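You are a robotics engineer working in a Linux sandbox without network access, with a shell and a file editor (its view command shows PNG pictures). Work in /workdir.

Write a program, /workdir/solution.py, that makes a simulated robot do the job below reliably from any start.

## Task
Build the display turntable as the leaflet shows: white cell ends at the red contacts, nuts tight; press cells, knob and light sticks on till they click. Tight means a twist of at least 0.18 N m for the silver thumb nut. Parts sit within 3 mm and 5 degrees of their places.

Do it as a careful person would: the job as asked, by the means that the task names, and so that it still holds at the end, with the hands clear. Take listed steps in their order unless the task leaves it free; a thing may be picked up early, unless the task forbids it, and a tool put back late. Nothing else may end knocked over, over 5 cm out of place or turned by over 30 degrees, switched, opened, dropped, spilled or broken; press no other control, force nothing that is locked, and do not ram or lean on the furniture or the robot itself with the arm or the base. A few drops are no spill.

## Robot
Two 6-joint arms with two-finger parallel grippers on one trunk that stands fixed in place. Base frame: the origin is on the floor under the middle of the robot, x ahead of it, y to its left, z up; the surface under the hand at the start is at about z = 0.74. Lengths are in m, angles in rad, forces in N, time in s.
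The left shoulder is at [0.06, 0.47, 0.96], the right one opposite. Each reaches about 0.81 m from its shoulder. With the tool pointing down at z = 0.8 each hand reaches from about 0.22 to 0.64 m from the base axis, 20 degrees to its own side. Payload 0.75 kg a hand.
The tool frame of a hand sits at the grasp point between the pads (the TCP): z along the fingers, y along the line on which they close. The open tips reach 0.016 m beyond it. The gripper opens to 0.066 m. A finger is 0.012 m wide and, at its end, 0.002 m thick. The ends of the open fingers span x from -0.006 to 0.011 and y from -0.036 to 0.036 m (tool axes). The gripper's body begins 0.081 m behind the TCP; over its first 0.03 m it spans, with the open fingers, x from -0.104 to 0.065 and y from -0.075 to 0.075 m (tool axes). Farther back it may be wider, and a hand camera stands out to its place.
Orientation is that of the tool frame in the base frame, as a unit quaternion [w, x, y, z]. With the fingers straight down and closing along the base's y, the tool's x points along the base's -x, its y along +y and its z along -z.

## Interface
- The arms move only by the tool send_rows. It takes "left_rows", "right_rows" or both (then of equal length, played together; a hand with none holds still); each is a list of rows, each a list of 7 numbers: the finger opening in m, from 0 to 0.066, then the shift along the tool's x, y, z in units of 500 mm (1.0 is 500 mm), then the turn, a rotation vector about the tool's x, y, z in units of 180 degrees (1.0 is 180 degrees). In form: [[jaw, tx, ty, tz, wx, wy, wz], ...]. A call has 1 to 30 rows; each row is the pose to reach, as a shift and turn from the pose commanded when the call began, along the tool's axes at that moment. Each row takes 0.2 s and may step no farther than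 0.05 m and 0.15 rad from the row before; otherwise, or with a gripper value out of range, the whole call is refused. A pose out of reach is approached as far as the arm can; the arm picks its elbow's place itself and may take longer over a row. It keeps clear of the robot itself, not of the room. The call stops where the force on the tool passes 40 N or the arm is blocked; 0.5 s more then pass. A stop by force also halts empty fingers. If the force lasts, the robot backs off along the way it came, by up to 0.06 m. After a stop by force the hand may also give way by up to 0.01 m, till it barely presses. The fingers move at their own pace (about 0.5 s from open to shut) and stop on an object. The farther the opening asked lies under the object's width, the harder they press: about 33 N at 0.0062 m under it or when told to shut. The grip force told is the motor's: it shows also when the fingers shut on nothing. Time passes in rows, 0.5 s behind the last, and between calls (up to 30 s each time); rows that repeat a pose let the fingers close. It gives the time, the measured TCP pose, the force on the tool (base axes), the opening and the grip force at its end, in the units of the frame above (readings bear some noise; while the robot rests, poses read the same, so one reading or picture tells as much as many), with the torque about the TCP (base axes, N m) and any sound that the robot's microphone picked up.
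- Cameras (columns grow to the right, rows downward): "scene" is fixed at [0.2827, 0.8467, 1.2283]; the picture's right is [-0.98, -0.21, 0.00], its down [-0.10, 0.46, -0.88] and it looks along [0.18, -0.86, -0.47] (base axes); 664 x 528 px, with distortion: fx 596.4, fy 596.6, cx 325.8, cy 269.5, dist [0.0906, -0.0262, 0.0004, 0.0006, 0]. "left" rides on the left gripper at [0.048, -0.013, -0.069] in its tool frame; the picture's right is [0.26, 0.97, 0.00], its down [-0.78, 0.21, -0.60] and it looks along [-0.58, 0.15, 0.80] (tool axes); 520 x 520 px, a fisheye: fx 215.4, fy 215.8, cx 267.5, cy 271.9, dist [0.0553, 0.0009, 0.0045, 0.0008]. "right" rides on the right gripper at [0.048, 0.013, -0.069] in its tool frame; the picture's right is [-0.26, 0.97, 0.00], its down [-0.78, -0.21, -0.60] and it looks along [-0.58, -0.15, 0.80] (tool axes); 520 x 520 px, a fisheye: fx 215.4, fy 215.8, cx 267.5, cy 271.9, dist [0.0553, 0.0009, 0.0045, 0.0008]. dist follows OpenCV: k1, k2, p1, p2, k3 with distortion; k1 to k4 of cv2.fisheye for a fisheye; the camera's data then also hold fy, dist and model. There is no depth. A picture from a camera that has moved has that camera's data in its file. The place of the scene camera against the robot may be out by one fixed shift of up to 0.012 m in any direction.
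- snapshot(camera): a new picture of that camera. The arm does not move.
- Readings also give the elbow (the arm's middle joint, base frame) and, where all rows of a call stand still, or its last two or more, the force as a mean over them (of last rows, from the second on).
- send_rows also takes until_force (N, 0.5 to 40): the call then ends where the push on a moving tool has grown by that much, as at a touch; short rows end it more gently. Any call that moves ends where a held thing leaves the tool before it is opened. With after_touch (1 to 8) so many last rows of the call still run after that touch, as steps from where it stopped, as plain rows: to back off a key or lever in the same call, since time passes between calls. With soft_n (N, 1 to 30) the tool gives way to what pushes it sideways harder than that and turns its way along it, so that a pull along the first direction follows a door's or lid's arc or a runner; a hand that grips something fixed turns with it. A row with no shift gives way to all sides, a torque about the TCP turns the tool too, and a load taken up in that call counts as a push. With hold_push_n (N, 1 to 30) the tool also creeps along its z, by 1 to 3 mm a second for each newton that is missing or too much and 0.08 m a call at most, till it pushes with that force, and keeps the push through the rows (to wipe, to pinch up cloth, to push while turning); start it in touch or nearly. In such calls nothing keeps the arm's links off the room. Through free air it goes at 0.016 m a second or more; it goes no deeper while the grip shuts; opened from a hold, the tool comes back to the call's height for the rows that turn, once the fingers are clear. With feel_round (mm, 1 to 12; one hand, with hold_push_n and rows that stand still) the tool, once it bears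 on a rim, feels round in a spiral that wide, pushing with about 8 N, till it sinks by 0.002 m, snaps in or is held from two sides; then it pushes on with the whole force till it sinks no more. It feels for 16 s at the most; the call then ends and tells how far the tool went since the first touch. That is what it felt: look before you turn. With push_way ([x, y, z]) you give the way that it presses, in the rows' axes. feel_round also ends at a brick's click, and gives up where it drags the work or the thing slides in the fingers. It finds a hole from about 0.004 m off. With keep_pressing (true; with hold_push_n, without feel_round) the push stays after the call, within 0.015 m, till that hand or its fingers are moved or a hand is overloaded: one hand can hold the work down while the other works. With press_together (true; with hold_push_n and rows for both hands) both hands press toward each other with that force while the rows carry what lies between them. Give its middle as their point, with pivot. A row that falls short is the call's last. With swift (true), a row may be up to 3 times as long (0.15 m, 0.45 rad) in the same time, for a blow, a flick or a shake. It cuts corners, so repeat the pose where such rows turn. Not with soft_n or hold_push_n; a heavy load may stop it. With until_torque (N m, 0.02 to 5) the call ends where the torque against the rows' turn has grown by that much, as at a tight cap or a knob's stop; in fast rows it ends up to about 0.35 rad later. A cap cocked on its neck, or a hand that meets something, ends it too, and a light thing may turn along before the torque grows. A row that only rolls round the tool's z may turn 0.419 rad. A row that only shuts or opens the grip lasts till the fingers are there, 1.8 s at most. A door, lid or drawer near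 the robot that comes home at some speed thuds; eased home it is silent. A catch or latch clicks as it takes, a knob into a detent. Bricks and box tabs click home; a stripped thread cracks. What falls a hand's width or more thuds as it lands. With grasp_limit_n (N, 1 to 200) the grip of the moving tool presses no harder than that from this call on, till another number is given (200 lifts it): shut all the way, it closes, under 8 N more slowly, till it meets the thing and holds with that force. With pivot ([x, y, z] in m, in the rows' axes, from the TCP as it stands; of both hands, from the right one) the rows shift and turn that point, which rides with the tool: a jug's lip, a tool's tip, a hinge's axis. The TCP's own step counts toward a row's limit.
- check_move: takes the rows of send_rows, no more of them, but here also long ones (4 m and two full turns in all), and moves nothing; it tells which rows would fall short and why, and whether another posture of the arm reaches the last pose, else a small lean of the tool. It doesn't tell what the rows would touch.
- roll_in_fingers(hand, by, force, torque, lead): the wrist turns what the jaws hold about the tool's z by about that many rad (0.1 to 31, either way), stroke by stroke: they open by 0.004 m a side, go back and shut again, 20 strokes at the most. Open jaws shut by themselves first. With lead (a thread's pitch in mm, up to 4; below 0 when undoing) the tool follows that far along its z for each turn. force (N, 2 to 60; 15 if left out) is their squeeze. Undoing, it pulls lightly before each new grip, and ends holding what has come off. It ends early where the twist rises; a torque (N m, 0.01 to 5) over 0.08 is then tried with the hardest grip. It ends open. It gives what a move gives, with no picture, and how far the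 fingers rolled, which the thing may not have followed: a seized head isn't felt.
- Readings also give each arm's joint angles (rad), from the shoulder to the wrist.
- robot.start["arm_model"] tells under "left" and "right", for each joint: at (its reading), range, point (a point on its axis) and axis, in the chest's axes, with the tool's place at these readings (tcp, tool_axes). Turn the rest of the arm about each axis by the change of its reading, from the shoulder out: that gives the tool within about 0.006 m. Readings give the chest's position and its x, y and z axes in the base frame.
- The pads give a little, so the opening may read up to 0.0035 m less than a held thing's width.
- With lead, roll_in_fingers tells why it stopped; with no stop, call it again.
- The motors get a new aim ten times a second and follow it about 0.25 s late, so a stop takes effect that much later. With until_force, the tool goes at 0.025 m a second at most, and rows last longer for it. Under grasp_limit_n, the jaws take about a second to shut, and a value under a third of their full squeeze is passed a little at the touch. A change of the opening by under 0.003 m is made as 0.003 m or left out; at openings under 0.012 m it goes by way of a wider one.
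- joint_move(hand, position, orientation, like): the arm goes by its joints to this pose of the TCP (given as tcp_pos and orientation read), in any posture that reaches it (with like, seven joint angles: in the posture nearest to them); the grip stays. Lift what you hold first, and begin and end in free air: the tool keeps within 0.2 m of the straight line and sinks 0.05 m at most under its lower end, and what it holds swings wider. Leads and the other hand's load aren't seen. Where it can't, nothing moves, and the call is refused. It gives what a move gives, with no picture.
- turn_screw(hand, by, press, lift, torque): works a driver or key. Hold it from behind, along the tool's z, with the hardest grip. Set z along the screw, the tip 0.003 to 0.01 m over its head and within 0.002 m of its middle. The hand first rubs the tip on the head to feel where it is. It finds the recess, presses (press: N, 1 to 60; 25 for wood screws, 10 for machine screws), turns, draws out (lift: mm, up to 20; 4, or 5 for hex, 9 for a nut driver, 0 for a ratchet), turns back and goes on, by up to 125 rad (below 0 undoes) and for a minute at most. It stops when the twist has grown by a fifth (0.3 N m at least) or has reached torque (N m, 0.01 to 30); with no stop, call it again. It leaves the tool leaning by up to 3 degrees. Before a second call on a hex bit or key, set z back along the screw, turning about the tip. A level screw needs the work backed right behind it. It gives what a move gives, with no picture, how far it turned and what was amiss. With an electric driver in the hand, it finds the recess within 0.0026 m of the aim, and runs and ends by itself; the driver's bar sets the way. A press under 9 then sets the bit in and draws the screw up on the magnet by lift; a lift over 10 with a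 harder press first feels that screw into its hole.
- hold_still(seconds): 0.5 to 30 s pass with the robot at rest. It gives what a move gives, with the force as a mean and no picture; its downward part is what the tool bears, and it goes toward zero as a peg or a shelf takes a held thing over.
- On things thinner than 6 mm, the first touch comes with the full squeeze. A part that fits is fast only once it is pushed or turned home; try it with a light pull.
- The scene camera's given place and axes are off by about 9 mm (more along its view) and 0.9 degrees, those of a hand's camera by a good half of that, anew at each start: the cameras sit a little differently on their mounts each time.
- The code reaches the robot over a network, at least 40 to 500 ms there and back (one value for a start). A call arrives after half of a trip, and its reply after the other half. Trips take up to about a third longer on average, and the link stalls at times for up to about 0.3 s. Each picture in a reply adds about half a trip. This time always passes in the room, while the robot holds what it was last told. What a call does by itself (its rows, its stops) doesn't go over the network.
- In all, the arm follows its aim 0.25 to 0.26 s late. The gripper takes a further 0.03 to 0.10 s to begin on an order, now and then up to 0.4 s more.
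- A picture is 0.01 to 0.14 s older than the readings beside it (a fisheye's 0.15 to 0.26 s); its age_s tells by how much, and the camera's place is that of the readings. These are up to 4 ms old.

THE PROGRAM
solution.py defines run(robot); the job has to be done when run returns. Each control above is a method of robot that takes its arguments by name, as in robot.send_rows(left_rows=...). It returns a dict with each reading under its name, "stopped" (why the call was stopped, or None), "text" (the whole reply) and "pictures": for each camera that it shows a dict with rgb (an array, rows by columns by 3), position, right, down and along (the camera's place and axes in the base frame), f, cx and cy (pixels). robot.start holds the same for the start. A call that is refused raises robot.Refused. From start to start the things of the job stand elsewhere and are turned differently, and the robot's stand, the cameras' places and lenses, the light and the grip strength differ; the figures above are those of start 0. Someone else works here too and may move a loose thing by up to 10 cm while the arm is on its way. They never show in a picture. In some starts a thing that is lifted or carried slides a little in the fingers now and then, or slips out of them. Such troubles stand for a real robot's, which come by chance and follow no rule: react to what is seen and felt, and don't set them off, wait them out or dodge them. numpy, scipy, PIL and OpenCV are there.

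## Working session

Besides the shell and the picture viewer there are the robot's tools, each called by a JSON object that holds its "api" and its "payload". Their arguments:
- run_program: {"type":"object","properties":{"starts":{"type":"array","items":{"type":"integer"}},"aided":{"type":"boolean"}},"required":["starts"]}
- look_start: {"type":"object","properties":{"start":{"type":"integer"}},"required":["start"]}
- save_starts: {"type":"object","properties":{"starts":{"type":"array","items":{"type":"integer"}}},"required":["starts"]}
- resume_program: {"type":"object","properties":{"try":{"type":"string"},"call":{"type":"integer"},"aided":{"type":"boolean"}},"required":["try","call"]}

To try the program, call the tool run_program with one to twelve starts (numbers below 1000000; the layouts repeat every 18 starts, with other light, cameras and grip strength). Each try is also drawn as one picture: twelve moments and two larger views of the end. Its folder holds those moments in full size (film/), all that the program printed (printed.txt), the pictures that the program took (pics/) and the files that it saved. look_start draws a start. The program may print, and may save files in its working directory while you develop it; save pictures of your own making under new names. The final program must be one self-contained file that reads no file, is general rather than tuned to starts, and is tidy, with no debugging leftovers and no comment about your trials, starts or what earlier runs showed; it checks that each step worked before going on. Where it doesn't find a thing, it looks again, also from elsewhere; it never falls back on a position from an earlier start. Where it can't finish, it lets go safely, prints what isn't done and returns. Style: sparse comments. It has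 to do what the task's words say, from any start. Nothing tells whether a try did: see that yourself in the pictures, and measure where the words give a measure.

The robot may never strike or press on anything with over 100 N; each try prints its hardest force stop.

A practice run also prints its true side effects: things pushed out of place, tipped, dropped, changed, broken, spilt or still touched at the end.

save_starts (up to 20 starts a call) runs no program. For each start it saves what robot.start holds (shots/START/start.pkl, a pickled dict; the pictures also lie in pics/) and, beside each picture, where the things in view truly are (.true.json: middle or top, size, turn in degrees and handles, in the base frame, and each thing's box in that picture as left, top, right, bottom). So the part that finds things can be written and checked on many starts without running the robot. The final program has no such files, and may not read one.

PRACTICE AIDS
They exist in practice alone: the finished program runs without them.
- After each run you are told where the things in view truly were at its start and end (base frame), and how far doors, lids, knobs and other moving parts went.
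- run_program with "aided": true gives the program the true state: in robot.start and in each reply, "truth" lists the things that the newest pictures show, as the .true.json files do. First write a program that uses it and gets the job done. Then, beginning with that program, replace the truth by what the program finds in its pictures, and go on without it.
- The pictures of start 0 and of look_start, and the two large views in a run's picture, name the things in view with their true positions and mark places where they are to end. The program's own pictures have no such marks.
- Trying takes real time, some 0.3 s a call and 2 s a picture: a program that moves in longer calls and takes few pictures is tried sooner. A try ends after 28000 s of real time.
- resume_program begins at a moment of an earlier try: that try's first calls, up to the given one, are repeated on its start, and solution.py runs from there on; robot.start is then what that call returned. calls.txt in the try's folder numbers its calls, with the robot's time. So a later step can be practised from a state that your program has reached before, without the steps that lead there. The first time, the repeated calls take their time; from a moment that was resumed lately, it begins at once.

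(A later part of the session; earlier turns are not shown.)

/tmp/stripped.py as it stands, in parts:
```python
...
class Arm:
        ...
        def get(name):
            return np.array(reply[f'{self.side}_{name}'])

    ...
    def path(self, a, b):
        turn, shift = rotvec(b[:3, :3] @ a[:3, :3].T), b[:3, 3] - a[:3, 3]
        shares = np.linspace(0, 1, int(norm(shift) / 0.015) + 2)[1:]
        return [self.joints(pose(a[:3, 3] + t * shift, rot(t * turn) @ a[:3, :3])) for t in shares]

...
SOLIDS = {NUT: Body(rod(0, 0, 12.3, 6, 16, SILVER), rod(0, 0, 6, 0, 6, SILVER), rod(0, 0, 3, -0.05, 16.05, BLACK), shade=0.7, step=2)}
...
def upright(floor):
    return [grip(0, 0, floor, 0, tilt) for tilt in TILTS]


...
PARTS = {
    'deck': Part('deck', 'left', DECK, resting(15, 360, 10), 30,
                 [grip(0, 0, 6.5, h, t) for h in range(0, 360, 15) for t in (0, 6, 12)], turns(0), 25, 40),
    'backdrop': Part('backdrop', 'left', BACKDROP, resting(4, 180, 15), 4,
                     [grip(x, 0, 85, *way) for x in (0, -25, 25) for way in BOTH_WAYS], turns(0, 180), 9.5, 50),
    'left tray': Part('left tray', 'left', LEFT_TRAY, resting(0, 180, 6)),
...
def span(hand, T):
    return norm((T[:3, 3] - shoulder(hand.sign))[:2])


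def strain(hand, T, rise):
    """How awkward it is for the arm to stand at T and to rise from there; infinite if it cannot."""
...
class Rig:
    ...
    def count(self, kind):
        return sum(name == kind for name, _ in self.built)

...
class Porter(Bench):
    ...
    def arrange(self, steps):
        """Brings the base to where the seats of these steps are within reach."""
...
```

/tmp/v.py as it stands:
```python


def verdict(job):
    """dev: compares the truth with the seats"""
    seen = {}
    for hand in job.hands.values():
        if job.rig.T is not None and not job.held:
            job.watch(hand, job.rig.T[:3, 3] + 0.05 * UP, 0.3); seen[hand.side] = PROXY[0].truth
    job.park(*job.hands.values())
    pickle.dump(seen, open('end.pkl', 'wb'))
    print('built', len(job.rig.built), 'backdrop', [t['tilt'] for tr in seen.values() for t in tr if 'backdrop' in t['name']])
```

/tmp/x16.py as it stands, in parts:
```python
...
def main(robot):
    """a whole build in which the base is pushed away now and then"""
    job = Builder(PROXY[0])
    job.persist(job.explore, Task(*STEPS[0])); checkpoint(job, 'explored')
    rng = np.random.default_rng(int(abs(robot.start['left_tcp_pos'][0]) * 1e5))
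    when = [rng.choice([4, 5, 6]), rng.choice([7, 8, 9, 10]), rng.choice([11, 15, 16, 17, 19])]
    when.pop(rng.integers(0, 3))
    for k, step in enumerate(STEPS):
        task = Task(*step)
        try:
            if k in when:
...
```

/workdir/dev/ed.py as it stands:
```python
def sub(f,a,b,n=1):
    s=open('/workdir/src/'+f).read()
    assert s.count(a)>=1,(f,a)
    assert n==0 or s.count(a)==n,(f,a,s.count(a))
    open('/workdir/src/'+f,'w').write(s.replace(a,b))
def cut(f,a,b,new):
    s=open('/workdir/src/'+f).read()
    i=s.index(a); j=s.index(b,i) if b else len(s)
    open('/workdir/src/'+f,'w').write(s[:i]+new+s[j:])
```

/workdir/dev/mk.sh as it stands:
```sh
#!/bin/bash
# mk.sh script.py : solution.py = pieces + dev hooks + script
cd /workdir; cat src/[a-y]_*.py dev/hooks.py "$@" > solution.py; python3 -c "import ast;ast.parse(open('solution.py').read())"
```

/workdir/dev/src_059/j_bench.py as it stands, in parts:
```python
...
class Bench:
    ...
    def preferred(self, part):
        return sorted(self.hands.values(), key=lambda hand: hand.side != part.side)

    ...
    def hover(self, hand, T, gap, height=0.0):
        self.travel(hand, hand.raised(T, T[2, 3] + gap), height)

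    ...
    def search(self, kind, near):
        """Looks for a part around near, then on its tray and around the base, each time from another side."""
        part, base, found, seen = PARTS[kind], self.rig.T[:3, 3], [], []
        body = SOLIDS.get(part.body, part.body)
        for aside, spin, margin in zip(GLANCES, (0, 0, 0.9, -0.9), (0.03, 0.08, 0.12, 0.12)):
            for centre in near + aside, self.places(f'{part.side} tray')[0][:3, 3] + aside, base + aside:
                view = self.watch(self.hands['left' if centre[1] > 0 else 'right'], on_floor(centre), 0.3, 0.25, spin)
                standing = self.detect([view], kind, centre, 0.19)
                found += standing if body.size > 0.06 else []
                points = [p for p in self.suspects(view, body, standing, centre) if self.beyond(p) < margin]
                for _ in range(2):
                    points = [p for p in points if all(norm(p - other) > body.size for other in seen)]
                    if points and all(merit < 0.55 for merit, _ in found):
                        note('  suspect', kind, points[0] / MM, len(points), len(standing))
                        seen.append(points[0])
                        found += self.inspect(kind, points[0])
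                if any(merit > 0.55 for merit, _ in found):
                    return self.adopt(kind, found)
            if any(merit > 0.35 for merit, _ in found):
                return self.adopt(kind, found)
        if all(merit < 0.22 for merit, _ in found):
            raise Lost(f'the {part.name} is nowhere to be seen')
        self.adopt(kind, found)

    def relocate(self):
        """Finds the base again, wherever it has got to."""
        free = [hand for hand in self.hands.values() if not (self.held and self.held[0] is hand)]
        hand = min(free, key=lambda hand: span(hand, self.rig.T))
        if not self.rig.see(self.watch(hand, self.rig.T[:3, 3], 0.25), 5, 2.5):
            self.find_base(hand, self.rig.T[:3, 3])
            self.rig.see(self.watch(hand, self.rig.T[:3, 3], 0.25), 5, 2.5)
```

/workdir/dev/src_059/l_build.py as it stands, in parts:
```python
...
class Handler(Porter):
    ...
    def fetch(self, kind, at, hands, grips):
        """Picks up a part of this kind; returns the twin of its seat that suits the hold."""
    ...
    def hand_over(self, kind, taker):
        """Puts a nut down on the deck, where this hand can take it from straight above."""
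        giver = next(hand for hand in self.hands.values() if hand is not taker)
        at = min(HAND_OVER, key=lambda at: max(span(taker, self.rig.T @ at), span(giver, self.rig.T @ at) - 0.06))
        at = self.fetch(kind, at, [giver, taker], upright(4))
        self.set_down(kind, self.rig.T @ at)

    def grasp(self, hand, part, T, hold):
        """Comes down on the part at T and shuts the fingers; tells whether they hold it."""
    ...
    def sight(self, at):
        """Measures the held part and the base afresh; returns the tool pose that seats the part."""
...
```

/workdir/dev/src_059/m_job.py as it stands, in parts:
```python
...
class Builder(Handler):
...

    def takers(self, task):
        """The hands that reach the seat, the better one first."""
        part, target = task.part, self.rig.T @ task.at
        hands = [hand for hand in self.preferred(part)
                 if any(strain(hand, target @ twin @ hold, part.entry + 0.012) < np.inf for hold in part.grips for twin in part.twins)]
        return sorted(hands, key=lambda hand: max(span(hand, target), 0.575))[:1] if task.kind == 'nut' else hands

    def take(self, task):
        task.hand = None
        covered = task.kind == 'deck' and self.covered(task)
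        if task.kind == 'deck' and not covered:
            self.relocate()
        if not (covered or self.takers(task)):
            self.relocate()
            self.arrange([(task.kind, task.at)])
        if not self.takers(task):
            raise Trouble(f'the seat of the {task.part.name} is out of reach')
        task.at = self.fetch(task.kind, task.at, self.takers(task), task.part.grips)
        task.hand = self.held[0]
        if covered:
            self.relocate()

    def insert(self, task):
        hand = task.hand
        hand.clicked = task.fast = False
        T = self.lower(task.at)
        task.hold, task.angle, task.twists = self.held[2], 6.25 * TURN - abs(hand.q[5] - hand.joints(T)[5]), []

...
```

```bash
cd /workdir; for s in 86 95 96 98; do echo "--- $s"; grep -nE "stance|after haul|####|TROUBLE|done " runs/059_start$s/notes.txt | cut -c1-120 | tail -32; done
```

```text
--- 86
57:== 239 t=382 done 1
58:239@382 stance [0.36 0.0947] 88.6 0.412 0.478
70:== 265 t=422 done 2
71:265@422 stance [0.36 0.124] -91.4 4.03 14.2
74:293@458 after haul [2.9 3.9 -0.0] 0.494
77:319@496 after haul [3.2 0.1 -0.1] 1.85
88:== 345 t=533 done 3
99:== 371 t=566 done 4
101:390@593 after haul [-6.9 -8.6 -0.5] 2.49
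102:390@593 #### pushed before 5 [61.0 10.6 -0.4]
103:391@596 #### untold
116:417@640 TROUBLE the base has moved 
120:433@669 TROUBLE the right hand cannot reach [0.46 0.06 0.82] 
133:== 475 t=729 done 5
144:== 504 t=770 done 6
157:== 579 t=895 done 7
169:== 656 t=1018 done 8
183:== 730 t=1141 done 9
184:733@1146 stance [0.363 0.137] -86.8 0 9.91
186:749@1166 after haul [0.5 4.9 -0.1] 0.788
200:== 821 t=1289 done 10
202:838@1311 after haul [7.3 4.5 -0.1] 4.68
203:838@1311 #### pushed before 11 [79.3 11.1 0.1]
204:839@1314 #### untold
211:856@1341 TROUBLE the base has moved 
217:== 881 t=1382 done 11
225:== 901 t=1410 done 12
233:== 922 t=1440 done 13
241:== 943 t=1470 done 14
256:== 979 t=1520 done 15
279:1000@1546 TROUBLE the platter cannot be picked up 
304:1029@1578 TROUBLE the platter cannot be picked up 
--- 95
18:58@149 stance [0.416 0.0265] -72.6 0.0114 19
20:78@182 after haul [-13.5 -5.6 -0.2] 0.493
23:101@216 after haul [0.5 0.4 0.0] 0.161
26:128@256 after haul [-0.0 2.0 -0.4] -1.2
36:== 154 t=298 done 0
37:154@298 stance [0.416 -0.0108] -1.88 0 11
40:179@340 after haul [1.9 -2.8 -0.3] -0.592
44:191@364 TROUBLE stopped in row 7 (right hand): the held thing left the tool; the commanded pose is now the measured o
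59:== 236 t=439 done 1
60:236@439 stance [0.417 -0.00986] -2.4 0 0
73:== 263 t=480 done 2
74:263@480 stance [0.396 0.0228] -92.3 3.24 28.8
77:293@524 after haul [-4.9 -1.8 -0.2] -0.641
89:== 322 t=569 done 3
99:== 347 t=606 done 4
110:== 371 t=642 done 5
122:== 401 t=691 done 6
145:== 495 t=849 done 7
157:== 582 t=999 done 8
173:== 674 t=1167 done 9
175:692@1196 after haul [-4.5 -1.6 0.1] 3.36
176:692@1196 #### pushed before 10 [41.0 15.9 -0.2]
177:693@1201 #### untold
199:755@1329 TROUBLE the base has moved 
201:758@1333 TROUBLE stopped in row 6 (right hand): the force on the tool passed its limit at 40 N (the readings are fro
203:761@1338 TROUBLE stopped in row 6 (right hand): the force on the tool passed its limit at 40 N (the readings are fro
205:764@1344 TROUBLE stopped in row 12 (right hand): the held thing left the tool; the commanded pose is now the measure
226:953@1748 TROUBLE the thumb nut is nowhere to be seen 
--- 96
29:== 101 t=205 done 0
30:101@205 stance [0.362 0.0592] 92.8 0.00158 18.4
33:124@236 after haul [-4.5 -2.2 0.2] -0.911
36:152@276 after haul [1.7 -0.7 -0.1] 0.268
49:== 181 t=322 done 1
50:181@322 stance [0.363 0.0596] 93 0.00341 0.000657
62:== 208 t=366 done 2
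63:208@366 stance [0.358 0.0553] -90 0.982 6.74
66:237@410 after haul [6.6 -0.4 0.7] -3.25
69:267@456 after haul [-2.0 0.4 0.5] 0.413
83:== 302 t=515 done 3
96:== 327 t=549 done 4
98:346@580 after haul [-4.4 -7.2 -0.1] 2.1
99:346@580 #### pushed before 5 [62.7 -4.3 0.4]
100:347@584 #### untold
107:362@608 TROUBLE the base has moved 
110:378@641 TROUBLE the right hand cannot reach [ 0.47 -0.    0.81] 
124:== 419 t=704 done 5
135:== 450 t=752 done 6
148:== 528 t=886 done 7
161:== 614 t=1033 done 8
163:631@1056 after haul [1.8 -2.7 0.1] -1.29
164:631@1056 #### pushed before 9 [71.4 3.1 0.3]
165:632@1061 #### untold
184:717@1240 TROUBLE stopped in row 5 (left hand): the held thing left the tool; the commanded pose is now the measured 
224:963@1826 TROUBLE the base has moved 
230:983@1865 TROUBLE the base has moved 
237:1003@1903 TROUBLE the base has moved 
245:1040@1951 TROUBLE the base has moved 
250:1060@1989 TROUBLE the base has moved 
255:1080@2026 TROUBLE the base has moved 
260:1100@2064 TROUBLE the base has moved 
--- 98
18:58@146 stance [0.392 -0.055] -169 0 0.0233
27:== 78 t=180 done 0
28:78@180 stance [0.381 -0.0732] 180 0.0225 15.6
30:98@208 after haul [2.3 -3.0 -0.8] -1.97
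33:117@236 after haul [2.3 -0.5 -0.2] 0.327
45:== 144 t=282 done 1
46:144@282 stance [0.38 -0.0738] 180 0.0187 0.0352
52:155@305 TROUBLE stopped in row 2 (right hand): the held thing left the tool; the commanded pose is now the measured o
66:209@412 TROUBLE stopped in row 5 (right hand): the held thing left the tool; the commanded pose is now the measured o
82:== 256 t=490 done 2
83:256@490 stance [0.358 0.0108] -90.2 1.95 42.7
86:284@531 after haul [1.4 0.6 -0.3] 0.158
96:== 308 t=571 done 3
106:== 332 t=607 done 4
117:== 356 t=644 done 5
128:== 384 t=689 done 6
139:== 469 t=838 done 7
157:== 557 t=988 done 8
174:== 651 t=1158 done 9
176:670@1189 after haul [-7.4 -8.1 0.1] -0.789
177:670@1189 #### pushed before 10 [66.7 -10.4 -0.2]
178:671@1194 #### untold
194:722@1292 TROUBLE the base has moved 
196:725@1296 TROUBLE stopped in row 5 (right hand): the force on the tool passed its limit at 40 N (the readings are fro
198:741@1330 TROUBLE the thumb nut has slipped 
199:752@1343 stance [0.366 -0.0467] -84.7 0.3 8.11
201:771@1370 after haul [1.3 -0.8 -0.1] -2.89
254:1147@2249 TROUBLE stopped in row 6 (right hand): the force on the tool passed its limit at 48 N (the readings are fr
261:1177@2317 TROUBLE stopped in row 5 (right hand): the force on the tool passed its limit at 47 N (the readings are fr
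284:1363@2703 TROUBLE the thumb nut is nowhere to be seen 
```

```bash
cd /workdir && sed -n 257,304p runs/059_start86/notes.txt | cut -c1-150 | head -30; echo; sed -n 177,226p runs/059_start95/notes.txt | cut -c1-150 | head -34
```

```text
979@1520 no hold platter [550.3 -216.1 754.5]
982@1525 found platter 1.33@548,-217,755
982@1525 ADOPT platter [548.8 -217.0 767.2] tilt 2.2 true off [1.8 -2.0 0.2] tilt 3
982@1525 no hold platter [548.4 -216.8 755.2]
985@1528 found platter 1.31@548,-217,755
985@1528 ADOPT platter [548.6 -217.3 766.8] tilt 2.03 true off [1.6 -2.3 -0.2] tilt 3
985@1528 no hold platter [548.2 -217.1 754.8]
988@1532 found platter 1.33@548,-217,755
988@1532 ADOPT platter [548.6 -217.3 766.8] tilt 2.17 true off [1.6 -2.3 -0.2] tilt 3
988@1532 no hold platter [548.3 -217.0 754.8]
991@1535 found platter 1.32@548,-217,755
991@1535 ADOPT platter [548.4 -217.1 766.7] tilt 2.22 true off [1.4 -2.1 -0.3] tilt 3
991@1535 no hold platter [548.0 -216.8 754.7]
994@1538 found platter 1.31@548,-217,755
994@1538 ADOPT platter [548.6 -217.1 766.9] tilt 2.18 true off [1.6 -2.1 -0.1] tilt 3
994@1538 no hold platter [548.3 -216.8 754.9]
997@1542 found platter 1.32@548,-217,755
997@1542 ADOPT platter [548.5 -217.2 767.0] tilt 2.13 true off [1.5 -2.2 -0.0] tilt 3
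997@1542 no hold platter [548.2 -217.0 755.0]
1000@1546 found platter 1.32@548,-217,755
1000@1546 ADOPT platter [548.6 -217.2 767.0] tilt 2.21 true off [1.6 -2.2 0.0] tilt 3
1000@1546 no hold platter [548.2 -217.0 755.0]
1000@1546 TROUBLE the platter cannot be picked up 
1008@1554 found platter 1.31@548,-217,755
1008@1554 ADOPT platter [548.5 -217.3 767.1] tilt 2.13 true off [1.5 -2.3 0.1] tilt 3
1008@1554 no hold platter [548.2 -217.1 755.1]
1011@1557 found platter 1.32@548,-217,755
1011@1557 ADOPT platter [548.5 -217.3 767.2] tilt 2.14 true off [1.5 -2.3 0.2] tilt 3
1011@1557 no hold platter [548.2 -217.0 755.2]
1014@1561 found platter 1.33@548,-217,755

693@1201 #### untold
693@1201 no hold thumb nut [438.4 227.4 744.0]
696@1206 pick thumb nut 0.837 43 [0.1 -0.2 -0.3] lean 7.99 skew 0 left
700@1212   gripped [-1.1 0.3 -2.7] 23.2
704@1220   in hand 0.58 27 [2.2 -0.4 1.4] [-0.3 -1.0 -0.0]
712@1231     sink [-1.0 -0.9 18.8] 10.6
713@1237   wiggle [-1.2 -0.7 18.8]
717@1242     sink [-1.0 -1.0 18.8] 13
719@1252   wiggle [-1.3 -0.7 18.8]
723@1257     sink [-1.2 -0.7 18.7] 10.3
725@1270   wiggle [-1.0 -1.0 18.7]
729@1275     sink [-0.7 -1.2 18.8] 10
732@1292   wiggle [-1.1 -0.9 18.9]
736@1297     sink [-0.9 -0.8 18.9] 10.8
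   #738 send_rows: heard: thud
   #739 send_rows: heard: thud, thud, thud, thud
744@1312 pick thumb nut 0.78 44 [9.6 -10.2 0.2] lean 0.278 skew 0 right
747@1317   gripped [-0.1 0.5 -1.6] 23.6
751@1323   in hand 0.649 37 [0.3 -0.1 0.6] [-0.0 2.8 0.0]
751@1323   BASE UNSEEN 0.0412
754@1326   in hand 0.62 35 [-0.6 0.1 0.1] [0.3 0.2 -0.1]
754@1326   BASE UNSEEN 0.0375
755@1329 TROUBLE the base has moved 
   #758 send_rows: stopped in row 6 (right hand): the force on the tool passed its limit at 40 N (the readings are from after the stop); the commanded
758@1333 TROUBLE stopped in row 6 (right hand): the force on the tool passed its limit at 40 N (the readings are from after the stop); the commanded p
   #761 send_rows: stopped in row 6 (right hand): the force on the tool passed its limit at 40 N (the readings are from after the stop); the commanded
761@1338 TROUBLE stopped in row 6 (right hand): the force on the tool passed its limit at 40 N (the readings are from after the stop); the commanded p
   #764 send_rows: stopped in row 12 (right hand): the held thing left the tool; the commanded pose is now the measured one
764@1344 TROUBLE stopped in row 12 (right hand): the held thing left the tool; the commanded pose is now the measured one 
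792@1390   suspect nut [346.9 -194.8 768.1] 3 0
798@1400   suspect nut [323.1 -69.6 756.1] 2 0
808@1420   suspect nut [686.3 445.2 752.2] 3 0
814@1430   suspect nut [687.5 232.3 755.2] 2 0
824@1461   suspect nut [347.4 -162.9 824.6] 3 0
```

```bash
cd /workdir && sed -n 165,232p runs/059_start96/notes.txt | cut -c1-140 | head -40; echo; sed -n 178,200p runs/059_start98/notes.txt | cut -c1-150; echo; grep -n -B14 -A3 "force on the tool passed" runs/059_start83/notes.txt | cut -c1-150 | head -30
```

```text
632@1061 #### untold
632@1061 no hold thumb nut [384.9 278.8 744.0]
635@1065 pick thumb nut 0.911 45 [-3.5 -1.5 -0.1] lean 4 skew 0 left
641@1073   gripped [-0.3 -0.9 -0.3] 23.1
645@1082   in hand 0.754 31 [-0.4 -0.1 0.4] [0.1 2.2 0.0]
657@1102 pick thumb nut 0.0748 45 [4.2 4.1 0.2] lean 0.442 skew 0 right
660@1106   suspect nut [379.8 -29.1 799.2] 9 0
666@1114   suspect nut [614.2 -236.9 750.2] 8 0
676@1150   suspect nut [536.6 145.1 746.5] 13 0
682@1160   suspect nut [464.8 153.5 751.3] 12 0
691@1186   suspect nut [601.3 152.3 753.9] 14 1
697@1195   suspect nut [418.9 144.9 801.4] 12 1
703@1211 found nut 1.05@418,146,789 0.36@557,156,751
703@1211 ADOPT nut [418.5 145.9 797.2] tilt 0.0913 true off [-0.5 1.9 -1.8] tilt 0
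703@1211 no hold thumb nut [384.9 278.8 744.0]
706@1223 pick thumb nut 0.852 44 [-0.1 -0.6 -0.5] lean 3.92 skew 0 left
712@1231   gripped [-0.3 -0.1 -0.5] 24.8
716@1237   in hand 0.586 37 [7.3 0.1 1.1] [0.1 -2.1 0.1]
   #717 send_rows: stopped in row 5 (left hand): the held thing left the tool; the commanded pose is now the measured one
717@1240 TROUBLE stopped in row 5 (left hand): the held thing left the tool; the commanded pose is now the measured one 
735@1268   suspect nut [382.1 -27.0 771.2] 9 0
741@1276   suspect nut [417.3 -81.6 772.4] 8 0
751@1307   suspect nut [634.6 443.0 753.9] 9 0
757@1316   suspect nut [634.7 284.3 753.8] 8 0
767@1347   suspect nut [631.8 -231.4 767.6] 6 0
773@1357   suspect nut [672.6 -158.2 746.9] 5 0
782@1384   suspect nut [387.6 -93.5 753.6] 4 0
788@1393   suspect nut [359.5 -97.5 753.5] 3 0
798@1428   suspect nut [618.3 240.0 753.7] 5 0
804@1438   suspect nut [499.6 240.6 754.7] 4 0
814@1467   suspect nut [630.3 -109.0 752.4] 10 0
820@1477   suspect nut [458.1 -107.9 829.6] 9 0
830@1508   suspect nut [388.0 12.6 767.5] 4 0
836@1516   suspect nut [342.2 -181.1 750.2] 3 0
847@1552   suspect nut [634.2 484.8 754.3] 4 0
853@1563   suspect nut [585.2 241.1 755.4] 3 0
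862@1592   suspect nut [423.9 43.3 762.8] 6 0
868@1601   suspect nut [582.4 -195.1 749.7] 5 0
878@1634   suspect nut [465.9 -134.8 770.8] 2 0
884@1644   suspect nut [379.0 -7.2 829.1] 1 0

671@1194 #### untold
671@1194 no hold thumb nut [386.7 174.4 744.0]
674@1200 pick thumb nut 0.8 45 [-1.6 -0.9 -0.8] lean 3.99 skew 0 left
677@1205   gripped [0.7 0.5 0.3] 24.9
681@1212   in hand 0.793 33 [0.8 0.1 0.4] [0.1 1.8 -0.0]
693@1234 pick thumb nut 0.0172 45 [-3.9 -11.9 -0.2] lean 0.116 skew 0 right
696@1238   suspect nut [311.1 -50.8 799.0] 14 0
702@1247   suspect nut [356.7 -84.8 801.8] 12 0
708@1264 found nut 1.03@356,-86,790 0.07@315,-46,794
708@1264 ADOPT nut [356.3 -86.3 798.3] tilt 0.0586 true off [-5.7 -178.3 -0.7] tilt 0
711@1276 pick thumb nut 0.726 42 [-0.3 -0.2 -0.1] lean 0.0586 skew 0 right
714@1281   gripped [0.4 0.3 -0.2] 23.2
718@1286   in hand 0.581 34 [-0.5 0.3 0.2] [0.3 -1.9 -0.0]
718@1286   BASE UNSEEN 0.0631
721@1290   in hand 0.673 33 [-0.3 0.1 0.1] [0.2 -0.3 -0.0]
721@1290   BASE UNSEEN 0.0661
722@1292 TROUBLE the base has moved 
   #725 send_rows: stopped in row 5 (right hand): the force on the tool passed its limit at 40 N (the readings are from after the stop); the commanded
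725@1296 TROUBLE stopped in row 5 (right hand): the force on the tool passed its limit at 40 N (the readings are from after the stop); the commanded p
   #727 joint_move: stopped (right hand): the held thing left the tool; the commanded pose is now the measured one
741@1330 TROUBLE the thumb nut has slipped 
752@1343 stance [0.366 -0.0467] -84.7 0.3 8.11
759@1354 handle right [0.2 -0.9 -1.4] 29.5 11.9

200-908@1891   suspect nut [707.3 73.4 746.3] 4 0
201-918@1910   suspect nut [590.9 284.4 755.8] 3 0
202-924@1919   suspect nut [571.1 88.7 753.5] 2 0
203-933@1947   suspect nut [331.0 37.8 798.5] 2 0
204-939@1956   suspect nut [376.4 69.6 798.3] 1 0
205-949@1987   suspect nut [557.2 -143.2 748.7] 4 0
206-955@1997   suspect nut [706.3 -67.3 746.9] 3 0
207-965@2022   suspect nut [341.7 62.2 755.1] 4 0
208-971@2031   suspect nut [590.2 136.4 756.4] 3 0
209-981@2062   suspect nut [370.0 -101.2 798.3] 5 0
210-987@2071   suspect nut [370.1 -63.9 797.8] 4 0
211-993@2085 found nut 0.31@533,70,749 0.28@352,50,820
212-993@2085 ADOPT nut [532.9 62.6 750.9] tilt 76.4 true off [4.9 193.6 -48.1] tilt 0
213-997@2105 pinch thumb nut left tilt 76.4 lean 15.7 [0.2 -0.1 -1.0] 25 0.206 [-3.5 -3.0 0.1]
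214:   #1000 send_rows: stopped in row 15 (left hand): the force on the tool passed its limit at 40 N (the readings are from after the stop); the comm
215:1000@2112 TROUBLE stopped in row 15 (left hand): the force on the tool passed its limit at 40 N (the readings are from after the stop); the comman
216-1019@2145   suspect nut [334.0 13.2 748.1] 4 0
217-1025@2154 found nut 0.82@333,16,755
218-1025@2154 ADOPT nut [333.0 15.6 747.4] tilt 180 true off [5.0 -0.4 -0.6] tilt 180
```

```bash
cd /workdir && python3 - <<'EOF'
import sys; sys.path.insert(0,'dev')
from ed import *
cut('m_job.py','    def takers(self, task):','    def insert(self, task):','''    def takers(self, task):
        """The hands that may fit the part, the better one first. A nut has to be turned by one that stands upright."""
        hands = self.preferred(task.part)
        return [min(hands, key=lambda hand: max(span(hand, self.rig.T @ task.at), 0.575))] if task.kind == 'nut' else hands

    def within_reach(self, task):
        hand, part, target = self.takers(task)[0], task.part, self.rig.T @ task.at
        return any(strain(hand, target @ twin @ hold, part.entry + 0.012) < np.inf for hold in part.grips for twin in part.twins)

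    def take(self, task):
        task.hand = None
        covered = task.kind == 'deck' and self.covered(task)
        if not covered and (task.kind == 'deck' or not self.within_reach(task)):
            self.relocate()
            if not self.within_reach(task):
                self.arrange([(task.kind, task.at)])
        task.at = self.fetch(task.kind, task.at, self.takers(task), task.part.grips)
        task.hand = self.held[0]
        if covered:
            self.relocate()

''')
sub('l_build.py','''        at = self.fetch(kind, at, [giver, taker], upright(4))
''','''        at = self.fetch(kind, at, [giver, taker], upright(4))
        self.hover(self.held[0], self.rig.T @ at @ self.held[2], 0.03)
        self.sight(at)
''')
sub('j_bench.py','''        part, base, found, seen = PARTS[kind], self.rig.T[:3, 3], [], []
        body = SOLIDS.get(part.body, part.body)
''','''        if self.rig.count(kind):
            self.relocate()
        part, base, found, seen = PARTS[kind], self.rig.T[:3, 3], [], []
        body = SOLIDS.get(part.body, part.body)
''')
sub('j_bench.py','''        """Looks for a part around near, then on its tray and around the base, each time from another side."""''','''        """Looks for a part around near, then on its tray and around the base, each time from another side.

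        The base is found first where a part that is already fitted could be taken for the missing one."""''')
EOF
grep -n "rig.T = old" -B3 -A2 dev/x16.py | head; python3 dev/strip.py /tmp/stripped.py
```

```text
22-                note('#### pushed before', k, (job.rig.T - old)[:3, 3] / MM)
23-                job.park(*job.hands.values())
24-                if rng.random() < 0.6:
25:                    job.rig.T = old; note('#### untold')
26-            job.persist(job.prepare, task)
27-            job.persist(lambda: job.install(task), task)
undefined set() unused {'__len__'} lines 2239 longest 145
```

```bash
cd /workdir && sed -i 's/    job = Builder(PROXY\[0\])/    CAP[0] = 2300\n    job = Builder(PROXY[0])/' dev/x16.py && cat /tmp/v.py dev/x16.py > /tmp/x16.py; dev/mk.sh /tmp/x16.py; cp -r src dev/src_060
```

```text
(no output)
```

{"api": "run_program", "payload": {"starts": [86,95,96,98,83,99], "aided": true}}

```text
start 86: the program ran to its end; ended at 1820 s after 1224 calls; force stops 0; side effects: none; picture: runs/060_start86/film.png
truly, at the start (base frame, m): turntable base middle [0.452, 0.127, 0.77], turned -114.0 degrees; gear motor middle [0.385, -0.15, 0.757], turned 0.0 degrees; green gear middle [0.46, -0.072, 0.754], turned -90.0 degrees; blue gear middle [0.385, -0.072, 0.754], turned -90.0 degrees; orange gear middle [0.543, -0.072, 0.768], turned -90.0 degrees; plywood deck middle [0.477, 0.415, 0.763], turned -91.0 degrees; red wheel middle [0.314, 0.508, 0.751], turned -91.0 degrees; red wheel middle [0.313, 0.448, 0.751], turned -91.0 degrees; red wheel middle [0.311, 0.388, 0.751], turned -91.0 degrees; red wheel middle [0.31, 0.328, 0.751], turned -91.0 degrees; round platter middle [0.547, -0.215, 0.767],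 turned -13.0 degrees; green backdrop middle [0.595, 0.412, 0.794], turned -91.0 degrees; round cell middle [0.304, -0.105, 0.757], turned -90.0 degrees; round cell middle [0.304, -0.205, 0.757], turned -90.0 degrees; silver thumb nut middle [0.359, 0.507, 0.752], turned -91.0 degrees; silver thumb nut middle [0.358, 0.447, 0.752], turned -91.0 degrees
truly, at the end (base frame, m): turntable base middle [0.355, 0.097, 0.77], turned -85.0 degrees; gear motor middle [0.356, 0.029, 0.759], turned 5.0 degrees; plywood deck middle [0.355, 0.096, 0.794], turned -85.0 degrees; round platter middle [0.356, 0.096, 0.817], turned 34.0 degrees; green backdrop middle [0.431, 0.103, 0.841], turned -85.0 degrees; silver thumb nut middle [0.431, 0.013, 0.799], turned -156.0 degrees; silver thumb nut middle [0.28, 0.181, 0.799], turned -152.0 degrees; silver thumb nut middle [0.415, 0.192, 0.799], turned -116.0 degrees; silver thumb nut middle [0.295, 0.001, 0.799], turned -142.0 degrees; speed knob middle [0.289, 0.05, 0.803], turned 21.0 degrees; light stick middle [0.363, 0.008, 0.825], turned -89.0 degrees; light stick middle [0.348, 0.184, 0.825], turned 156.0 degrees; deck tray middle [0.447, 0.415, 0.753], turned -91.0 degrees; gear tray middle [0.425, -0.155, 0.747], turned -90.0 degrees
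296@475 TROUBLE a pose was out of reach 
413@637 TROUBLE the base has moved 
429@666 TROUBLE the right hand cannot reach [0.45 0.06 0.82] 
903@1384 TROUBLE the base has moved 
built 20 backdrop [2, 2]

start 95: the program ran to its end; ended at 2069 s after 1248 calls; force stops 0; side effects: none; picture: runs/060_start95/film.png
truly, at the start (base frame, m): turntable base middle [0.509, 0.034, 0.77], turned 20.0 degrees; gear motor middle [0.551, -0.254, 0.757], turned -179.0 degrees; green gear middle [0.585, -0.17, 0.754], turned -92.0 degrees; blue gear middle [0.51, -0.168, 0.754], turned -92.0 degrees; orange gear middle [0.668, -0.173, 0.768], turned -92.0 degrees; plywood deck middle [0.555, 0.315, 0.763], turned -90.0 degrees; red wheel middle [0.39, 0.405, 0.751], turned -90.0 degrees; red wheel middle [0.39, 0.345, 0.751], turned -90.0 degrees; red wheel middle [0.39, 0.285, 0.751], turned -90.0 degrees; red wheel middle [0.39, 0.225, 0.751], turned -90.0 degrees; round platter middle [0.69, -0.32, 0.765], turned -117.0 degrees; green backdrop middle [0.673, 0.315, 0.794], turned -90.0 degrees; round cell middle [0.428, -0.198, 0.757], turned -92.0 degrees; round cell middle [0.424, -0.298, 0.757], turned -92.0 degrees; silver thumb nut middle [0.435, 0.405, 0.752], turned -90.0 degrees; silver thumb nut middle [0.435, 0.345, 0.752], turned -90.0 degrees
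truly, at the end (base frame, m): turntable base middle [0.446, 0.024, 0.77], turned -94.0 degrees; plywood deck middle [0.446, 0.024, 0.794], turned -95.0 degrees; round platter middle [0.446, 0.024, 0.817], turned -87.0 degrees; green backdrop middle [0.522, 0.017, 0.841], turned -95.0 degrees; round cell middle [0.473, 0.09, 0.763], turned -94.0 degrees; silver thumb nut middle [0.521, 0.109, 0.799], turned -143.0 degrees; silver thumb nut middle [0.385, 0.119, 0.799], turned -155.0 degrees; silver thumb nut middle [0.372, -0.061, 0.799], turned -115.0 degrees; silver thumb nut middle [0.508, -0.071, 0.799], turned -144.0 degrees; speed knob middle [0.373, -0.01, 0.803], turned 59.0 degrees; light stick middle [0.453, 0.111, 0.825], turned -90.0 degrees; light stick middle [0.438, -0.064, 0.825], turned -153.0 degrees; deck tray middle [0.52, 0.316, 0.753], turned -90.0 degrees; gear tray middle [0.547, -0.252, 0.747], turned -92.0 degrees
704@1213 TROUBLE the base has moved 
984@1672 TROUBLE the base has moved 
1021@1739 TROUBLE stopped in row 13 (right hand): the held thing left the tool; the commanded pose is now the measured one 
built 20 backdrop [2, 2]

start 96: the program ran to its end; ended at 1703 s after 1092 calls; force stops 0; side effects: none; picture: runs/060_start96/film.png
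truly, at the start (base frame, m): turntable base middle [0.489, 0.081, 0.77], turned -160.0 degrees; gear motor middle [0.437, -0.19, 0.757], turned -83.0 degrees; green gear middle [0.525, -0.115, 0.754], turned -91.0 degrees; blue gear middle [0.45, -0.114, 0.754], turned -91.0 degrees; orange gear middle [0.608, -0.116, 0.768], turned -91.0 degrees; plywood deck middle [0.505, 0.365, 0.763], turned -90.0 degrees; red wheel middle [0.34, 0.455, 0.751], turned -90.0 degrees; red wheel middle [0.34, 0.395, 0.751], turned -90.0 degrees; red wheel middle [0.34, 0.335, 0.751], turned -90.0 degrees; red wheel middle [0.34, 0.275, 0.751], turned -90.0 degrees; round platter middle [0.662, -0.268, 0.763], turned 34.0 degrees; green backdrop middle [0.623, 0.365, 0.794], turned -90.0 degrees; round cell middle [0.369, -0.146, 0.757], turned -91.0 degrees; round cell middle [0.368, -0.246, 0.757], turned -91.0 degrees; silver thumb nut middle [0.385, 0.455, 0.752], turned -90.0 degrees; silver thumb nut middle [0.385, 0.395, 0.752], turned -90.0 degrees
truly, at the end (base frame, m): turntable base middle [0.495, 0.058, 0.77], turned -97.0 degrees; gear motor middle [0.481, -0.008, 0.759], turned -7.0 degrees; green gear middle [0.529, -0.006, 0.774], turned -80.0 degrees; orange gear middle [0.494, 0.058, 0.788], turned -70.0 degrees; plywood deck middle [0.495, 0.057, 0.794], turned -98.0 degrees; red wheel middle [0.34, 0.455, 0.751], turned -90.0 degrees; red wheel middle [0.34, 0.395, 0.751], turned -90.0 degrees; red wheel middle [0.34, 0.335, 0.751], turned -90.0 degrees; red wheel middle [0.34, 0.275, 0.751], turned -90.0 degrees; round platter middle [0.662, -0.268, 0.763], turned 34.0 degrees; green backdrop middle [0.623, 0.365, 0.794], turned -90.0 degrees; silver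 thumb nut middle [0.451, -0.005, 0.799], turned -105.0 degrees; silver thumb nut middle [0.439, 0.156, 0.799], turned -144.0 degrees; silver thumb nut middle [0.574, 0.138, 0.799], turned -131.0 degrees; silver thumb nut middle [0.385, 0.275, 0.752], turned -90.0 degrees; speed knob middle [0.489, -0.298, 0.752], turned 106.0 degrees
93@191 TROUBLE the motor has slipped 
94@192 TROUBLE stopped in row 1 (right hand): the held thing left the tool; the commanded pose is now the measured one 
410@698 TROUBLE the base has moved 
426@730 TROUBLE the right hand cannot reach [ 0.46 -0.01  0.82] 
707@1188 TROUBLE the base has moved 
897@1442 TROUBLE the thumb nut cannot be picked up 
1078@1672 TROUBLE the thumb nut cannot be picked up 
GAVE UP nut the thumb nut cannot be picked up
built 9 backdrop [0, 0]

start 98: the program ran to its end; ended at 1474 s after 830 calls; force stops 0; side effects: none; picture: runs/060_start98/film.png
truly, at the start (base frame, m): turntable base middle [0.474, -0.008, 0.77], turned -168.0 degrees; gear motor middle [0.435, -0.3, 0.757], turned 0.0 degrees; green gear middle [0.51, -0.222, 0.754], turned -90.0 degrees; blue gear middle [0.435, -0.222, 0.754], turned -90.0 degrees; orange gear middle [0.593, -0.222, 0.768], turned -90.0 degrees; plywood deck middle [0.502, 0.267, 0.763], turned -87.0 degrees; red wheel middle [0.332, 0.349, 0.751], turned -87.0 degrees; red wheel middle [0.335, 0.289, 0.751], turned -87.0 degrees; red wheel middle [0.338, 0.229, 0.751], turned -87.0 degrees; red wheel middle [0.341, 0.169, 0.751], turned -87.0 degrees; round platter middle [0.597, -0.356, 0.767], turned 126.0 degrees; green backdrop middle [0.62, 0.273, 0.794], turned -87.0 degrees; round cell middle [0.354, -0.255, 0.757], turned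 -90.0 degrees; round cell middle [0.354, -0.355, 0.757], turned -90.0 degrees; silver thumb nut middle [0.377, 0.351, 0.752], turned -87.0 degrees; silver thumb nut middle [0.38, 0.291, 0.752], turned -87.0 degrees
truly, at the end (base frame, m): turntable base middle [0.45, 0.017, 0.77], turned -85.0 degrees; orange gear middle [0.449, 0.017, 0.788], turned -55.0 degrees; plywood deck middle [0.45, 0.017, 0.794], turned -85.0 degrees; red wheel middle [0.332, 0.349, 0.751], turned -87.0 degrees; red wheel middle [0.335, 0.289, 0.751], turned -87.0 degrees; red wheel middle [0.338, 0.229, 0.751], turned -87.0 degrees; red wheel middle [0.341, 0.169, 0.751], turned -87.0 degrees; round platter middle [0.597, -0.356, 0.767], turned 126.0 degrees; green backdrop middle [0.619, 0.273, 0.794], turned -87.0 degrees; silver thumb nut middle [0.375, 0.101, 0.799], turned -153.0 degrees; silver thumb nut middle [0.51, 0.112, 0.799], turned -124.0 degrees; silver thumb nut middle [0.389, -0.078, 0.799], turned -109.0 degrees; silver thumb nut middle [0.525, -0.067, 0.803], turned 90.0 degrees; speed knob middle [0.463, -0.369, 0.752], turned 176.0 degrees; light stick middle [0.61, 0.373, 0.775], turned -87.0 degrees; light stick middle [0.619, 0.173, 0.775], turned -87.0 degrees
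133@258 TROUBLE stopped in row 5 (right hand): the held thing left the tool; the commanded pose is now the measured one 
655@1126 TROUBLE the base has moved 
744@1282 TROUBLE the nut has left the fingers 
756@1309 TROUBLE the right hand cannot reach [ 0.52 -0.07  0.84] 
768@1336 TROUBLE the right hand cannot reach [ 0.52 -0.07  0.84] 
780@1363 TROUBLE the right hand cannot reach [ 0.52 -0.07  0.84] 
792@1390 TROUBLE the right hand cannot reach [ 0.52 -0.07  0.84] 
804@1416 TROUBLE the right hand cannot reach [ 0.52 -0.07  0.84] 
816@1443 TROUBLE the right hand cannot reach [ 0.52 -0.07  0.84] 
GAVE UP nut the right hand cannot reach [ 0.52 -0.07  0.84]
built 10 backdrop [0, 0]

start 83: the program ran to its end; ended at 1783 s after 1118 calls; force stops 0; side effects: none; picture: runs/060_start83/film.png
truly, at the start (base frame, m): turntable base middle [0.406, -0.069, 0.77], turned 144.0 degrees; gear motor middle [0.39, -0.346, 0.757], turned -1.0 degrees; green gear middle [0.466, -0.269, 0.754], turned -91.0 degrees; blue gear middle [0.391, -0.268, 0.754], turned -91.0 degrees; orange gear middle [0.549, -0.27, 0.768], turned -91.0 degrees; plywood deck middle [0.455, 0.215, 0.763], turned -90.0 degrees; red wheel middle [0.29, 0.305, 0.751], turned -90.0 degrees; red wheel middle [0.29, 0.245, 0.751], turned -90.0 degrees; red wheel middle [0.29, 0.185, 0.751], turned -90.0 degrees; red wheel middle [0.29, 0.125, 0.751], turned -90.0 degrees; round platter middle [0.567, -0.488, 0.764], turned -9.0 degrees; green backdrop middle [0.573, 0.215, 0.794], turned -90.0 degrees; round cell middle [0.31, -0.3, 0.757], turned -91.0 degrees; round cell middle [0.308, -0.4, 0.757], turned -91.0 degrees; silver thumb nut middle [0.335, 0.305, 0.752], turned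 -90.0 degrees; silver thumb nut middle [0.335, 0.245, 0.752], turned -90.0 degrees
truly, at the end (base frame, m): turntable base middle [0.346, -0.039, 0.77], turned 103.0 degrees; plywood deck middle [0.346, -0.039, 0.794], turned 102.0 degrees; round platter middle [0.347, -0.04, 0.817], turned 63.0 degrees; green backdrop middle [0.276, -0.055, 0.841], turned -78.0 degrees; round cell middle [0.383, -0.101, 0.763], turned 102.0 degrees; round cell middle [0.34, -0.11, 0.763], turned 102.0 degrees; silver thumb nut middle [0.432, -0.112, 0.799], turned -124.0 degrees; silver thumb nut middle [0.3, -0.142, 0.799], turned -122.0 degrees; silver thumb nut middle [0.26, 0.034, 0.799], turned -162.0 degrees; silver thumb nut middle [0.393, 0.064, 0.799], turned -113.0 degrees; speed knob middle [0.406, 0.015, 0.803], turned -12.0 degrees; light stick middle [0.328, 0.046, 0.825], turned -76.0 degrees; light stick middle [0.365, -0.125, 0.825], turned 178.0 degrees; gear tray middle [0.43, -0.351, 0.747], turned -91.0 degrees; deck tray middle [0.424, 0.216, 0.753], turned -90.0 degrees
105@211 TROUBLE stopped in row 4 (right hand): the held thing left the tool; the commanded pose is now the measured one 
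132@266 TROUBLE stopped in row 27 (right hand): the held thing left the tool; the commanded pose is now the measured one 
526@860 TROUBLE the base has moved 
built 20 backdrop [2, 2]

start 99: the program ran to its end; ended at 1685 s after 1074 calls; force stops 0; side effects: none; picture: runs/060_start99/film.png
truly, at the start (base frame, m): turntable base middle [0.463, 0.081, 0.77], turned 116.0 degrees; gear motor middle [0.454, -0.206, 0.757], turned -92.0 degrees; green gear middle [0.51, -0.122, 0.754], turned -90.0 degrees; blue gear middle [0.435, -0.122, 0.754], turned -90.0 degrees; orange gear middle [0.593, -0.122, 0.768], turned -90.0 degrees; plywood deck middle [0.505, 0.365, 0.763], turned -90.0 degrees; red wheel middle [0.34, 0.455, 0.751], turned -90.0 degrees; red wheel middle [0.34, 0.395, 0.751], turned -90.0 degrees; red wheel middle [0.34, 0.335, 0.751], turned -90.0 degrees; red wheel middle [0.34, 0.275, 0.751], turned -90.0 degrees; round platter middle [0.58, -0.291, 0.767], turned 31.0 degrees; green backdrop middle [0.623, 0.365, 0.794], turned -90.0 degrees; round cell middle [0.354, -0.155, 0.757], turned -90.0 degrees; round cell middle [0.354, -0.255, 0.757], turned -90.0 degrees; silver thumb nut middle [0.385, 0.455, 0.752], turned -90.0 degrees; silver thumb nut middle [0.385, 0.395, 0.752], turned -90.0 degrees
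truly, at the end (base frame, m): turntable base middle [0.406, 0.04, 0.77], turned -98.0 degrees; gear motor middle [0.392, -0.026, 0.759], turned -8.0 degrees; plywood deck middle [0.405, 0.04, 0.794], turned -98.0 degrees; red wheel middle [0.412, 0.084, 0.798], turned -8.0 degrees; round platter middle [0.405, 0.039, 0.817], turned 83.0 degrees; green backdrop middle [0.48, 0.03, 0.841], turned -98.0 degrees; round cell middle [0.394, 0.11, 0.763], turned -99.0 degrees; round cell middle [0.437, 0.104, 0.763], turned -99.0 degrees; silver thumb nut middle [0.486, 0.119, 0.799], turned -169.0 degrees; silver thumb nut middle [0.351, 0.138, 0.799], turned -144.0 degrees; silver thumb nut middle [0.326, -0.04, 0.799], turned -140.0 degrees; silver thumb nut middle [0.461, -0.059, 0.799], turned -179.0 degrees; speed knob middle [0.33, 0.011, 0.803], turned -12.0 degrees; light stick middle [0.418, 0.127, 0.825], turned -53.0 degrees; light stick middle [0.393, -0.047, 0.825], turned 172.0 degrees; deck tray middle [0.474, 0.365, 0.753], turned -90.0 degrees
833@1322 TROUBLE the base has moved 
built 20 backdrop [1, 1]
```

```bash
cd /workdir; awk '/pushed before 9/{f=1} f' runs/060_start96/notes.txt | cut -c1-130 | head -32; echo; awk '/pushed before 10/{f=1} f' runs/060_start98/notes.txt | cut -c1-130 | head -44
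```

```text
692@1159 #### pushed before 9 [68.8 3.1 1.0]
693@1164 #### untold
693@1164 no hold thumb nut [385.3 279.1 744.0]
696@1168 pick thumb nut 0.911 45 [-4.1 -1.4 0.0] lean 4 skew 0 left
699@1173   gripped [1.0 0.7 -1.8] 24.8
703@1182   in hand 0.63 34 [0.4 -0.3 1.3] [0.0 2.9 -0.0]
703@1182   BASE UNSEEN 0.0894
706@1186   in hand 0.722 36 [-0.1 -0.0 0.2] [0.1 0.6 -0.0]
706@1186   BASE UNSEEN 0.129
707@1188 TROUBLE the base has moved 
712@1198   in hand 0.765 34 [-0.1 -0.1 0.1] [-0.1 -1.1 0.0]
727@1220 no hold thumb nut [385.3 279.1 744.0]
730@1226 pick thumb nut 0.932 44 [2.3 0.8 -0.1] lean 11.9 skew 0 left
734@1232   gripped [-0.4 0.0 -0.6] 24.8
738@1241   in hand 0.839 30 [0.4 -0.4 1.1] [-0.1 1.8 0.0]
738@1241   base 0.845 458 [-0.1 -0.5 1.4]
741@1245   in hand 0.929 30 [-0.1 -0.0 0.3] [0.0 0.4 0.0]
744@1249     sink [0.4 -0.7 0.4] 7.8
748@1254 no hold thumb nut [385.3 279.1 744.0]
751@1257 pick thumb nut 0.864 44 [2.2 -1.7 -0.4] lean 12.1 skew 0 left
755@1263   gripped [-0.6 -0.0 -4.5] 23.1
759@1267   in hand 0.914 31 [-0.9 -0.1 0.2] [0.3 1.7 -0.1]
759@1267   base 0.826 471 [0.2 -0.1 -0.0]
762@1271   in hand 0.949 31 [-0.1 -0.1 0.1] [0.2 0.1 -0.0]
769@1280 no hold thumb nut [385.3 279.1 744.0]
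772@1283 pick thumb nut 0.932 44 [-0.9 -0.2 -0.5] lean 12.2 skew 0 left
775@1288   gripped [0.5 0.2 -0.6] 23.2
779@1293   in hand 0.864 31 [0.1 -0.1 0.2] [0.4 1.4 -0.1]
779@1293   base 0.842 458 [0.0 0.4 -0.1]
782@1297   in hand 0.9 30 [-0.0 -0.0 0.1] [0.2 0.1 -0.0]
789@1306 no hold thumb nut [385.3 279.1 744.0]
792@1309 pick thumb nut 0.867 45 [-1.5 -1.1 -0.8] lean 12.2 skew 0 left

637@1094 #### pushed before 10 [77.4 2.8 -0.6]
638@1099 #### untold
638@1099 no hold thumb nut [386.5 173.8 744.0]
641@1105 pick thumb nut 0.822 45 [-1.4 -0.5 -0.7] lean 3.99 skew 0 left
647@1113   gripped [1.2 -0.7 -0.7] 24.9
651@1120   in hand 0.755 36 [0.7 0.1 0.1] [0.2 1.2 0.0]
651@1120   BASE UNSEEN 0.131
654@1124   in hand 0.589 37 [0.2 0.0 -0.0] [-0.1 0.7 0.0]
654@1124   BASE UNSEEN 0.141
655@1126 TROUBLE the base has moved 
660@1134   in hand 0.649 37 [-0.3 -0.2 0.1] [0.0 -1.6 -0.0]
675@1155 no hold thumb nut [385.0 173.3 743.3]
678@1161 pick thumb nut 0.911 45 [0.3 0.6 0.2] lean 7.69 skew 0 left
682@1167   gripped [0.1 1.9 -1.5] 23.2
686@1174   in hand 0.903 31 [-1.1 0.0 0.0] [-0.1 1.4 0.0]
686@1174   base 0.811 430 [-0.4 0.8 -0.1]
689@1178   in hand 0.88 31 [0.1 0.0 0.2] [-0.2 0.7 0.0]
701@1199 pick thumb nut 0.992 45 [1.1 -2.3 0.6] lean 0.236 skew 0 right
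706@1206   gripped [-0.3 -0.1 -2.3] 24.8
710@1212   in hand 0.735 34 [-0.6 0.1 0.2] [-0.1 1.4 -0.0]
710@1212   base 0.898 231 [0.4 -0.7 0.5]
712@1215   peck [-1.3 0.1 10.8] [-0.1 -0.4 8.0] 0.5
713@1218     rub [-1.4 0.3 5.6]
715@1222   pull 3.5 [-6.9 -6.1 -10.9]
== 716 t=1224 entered
744@1282 TROUBLE the nut has left the fingers 
756@1309 TROUBLE the right hand cannot reach [ 0.52 -0.07  0.84] 
768@1336 TROUBLE the right hand cannot reach [ 0.52 -0.07  0.84] 
780@1363 TROUBLE the right hand cannot reach [ 0.52 -0.07  0.84] 
792@1390 TROUBLE the right hand cannot reach [ 0.52 -0.07  0.84] 
804@1416 TROUBLE the right hand cannot reach [ 0.52 -0.07  0.84] 
816@1443 TROUBLE the right hand cannot reach [ 0.52 -0.07  0.84] 
GAVE UP nut the right hand cannot reach [ 0.52 -0.07  0.84]
built 10 backdrop [0, 0]
```

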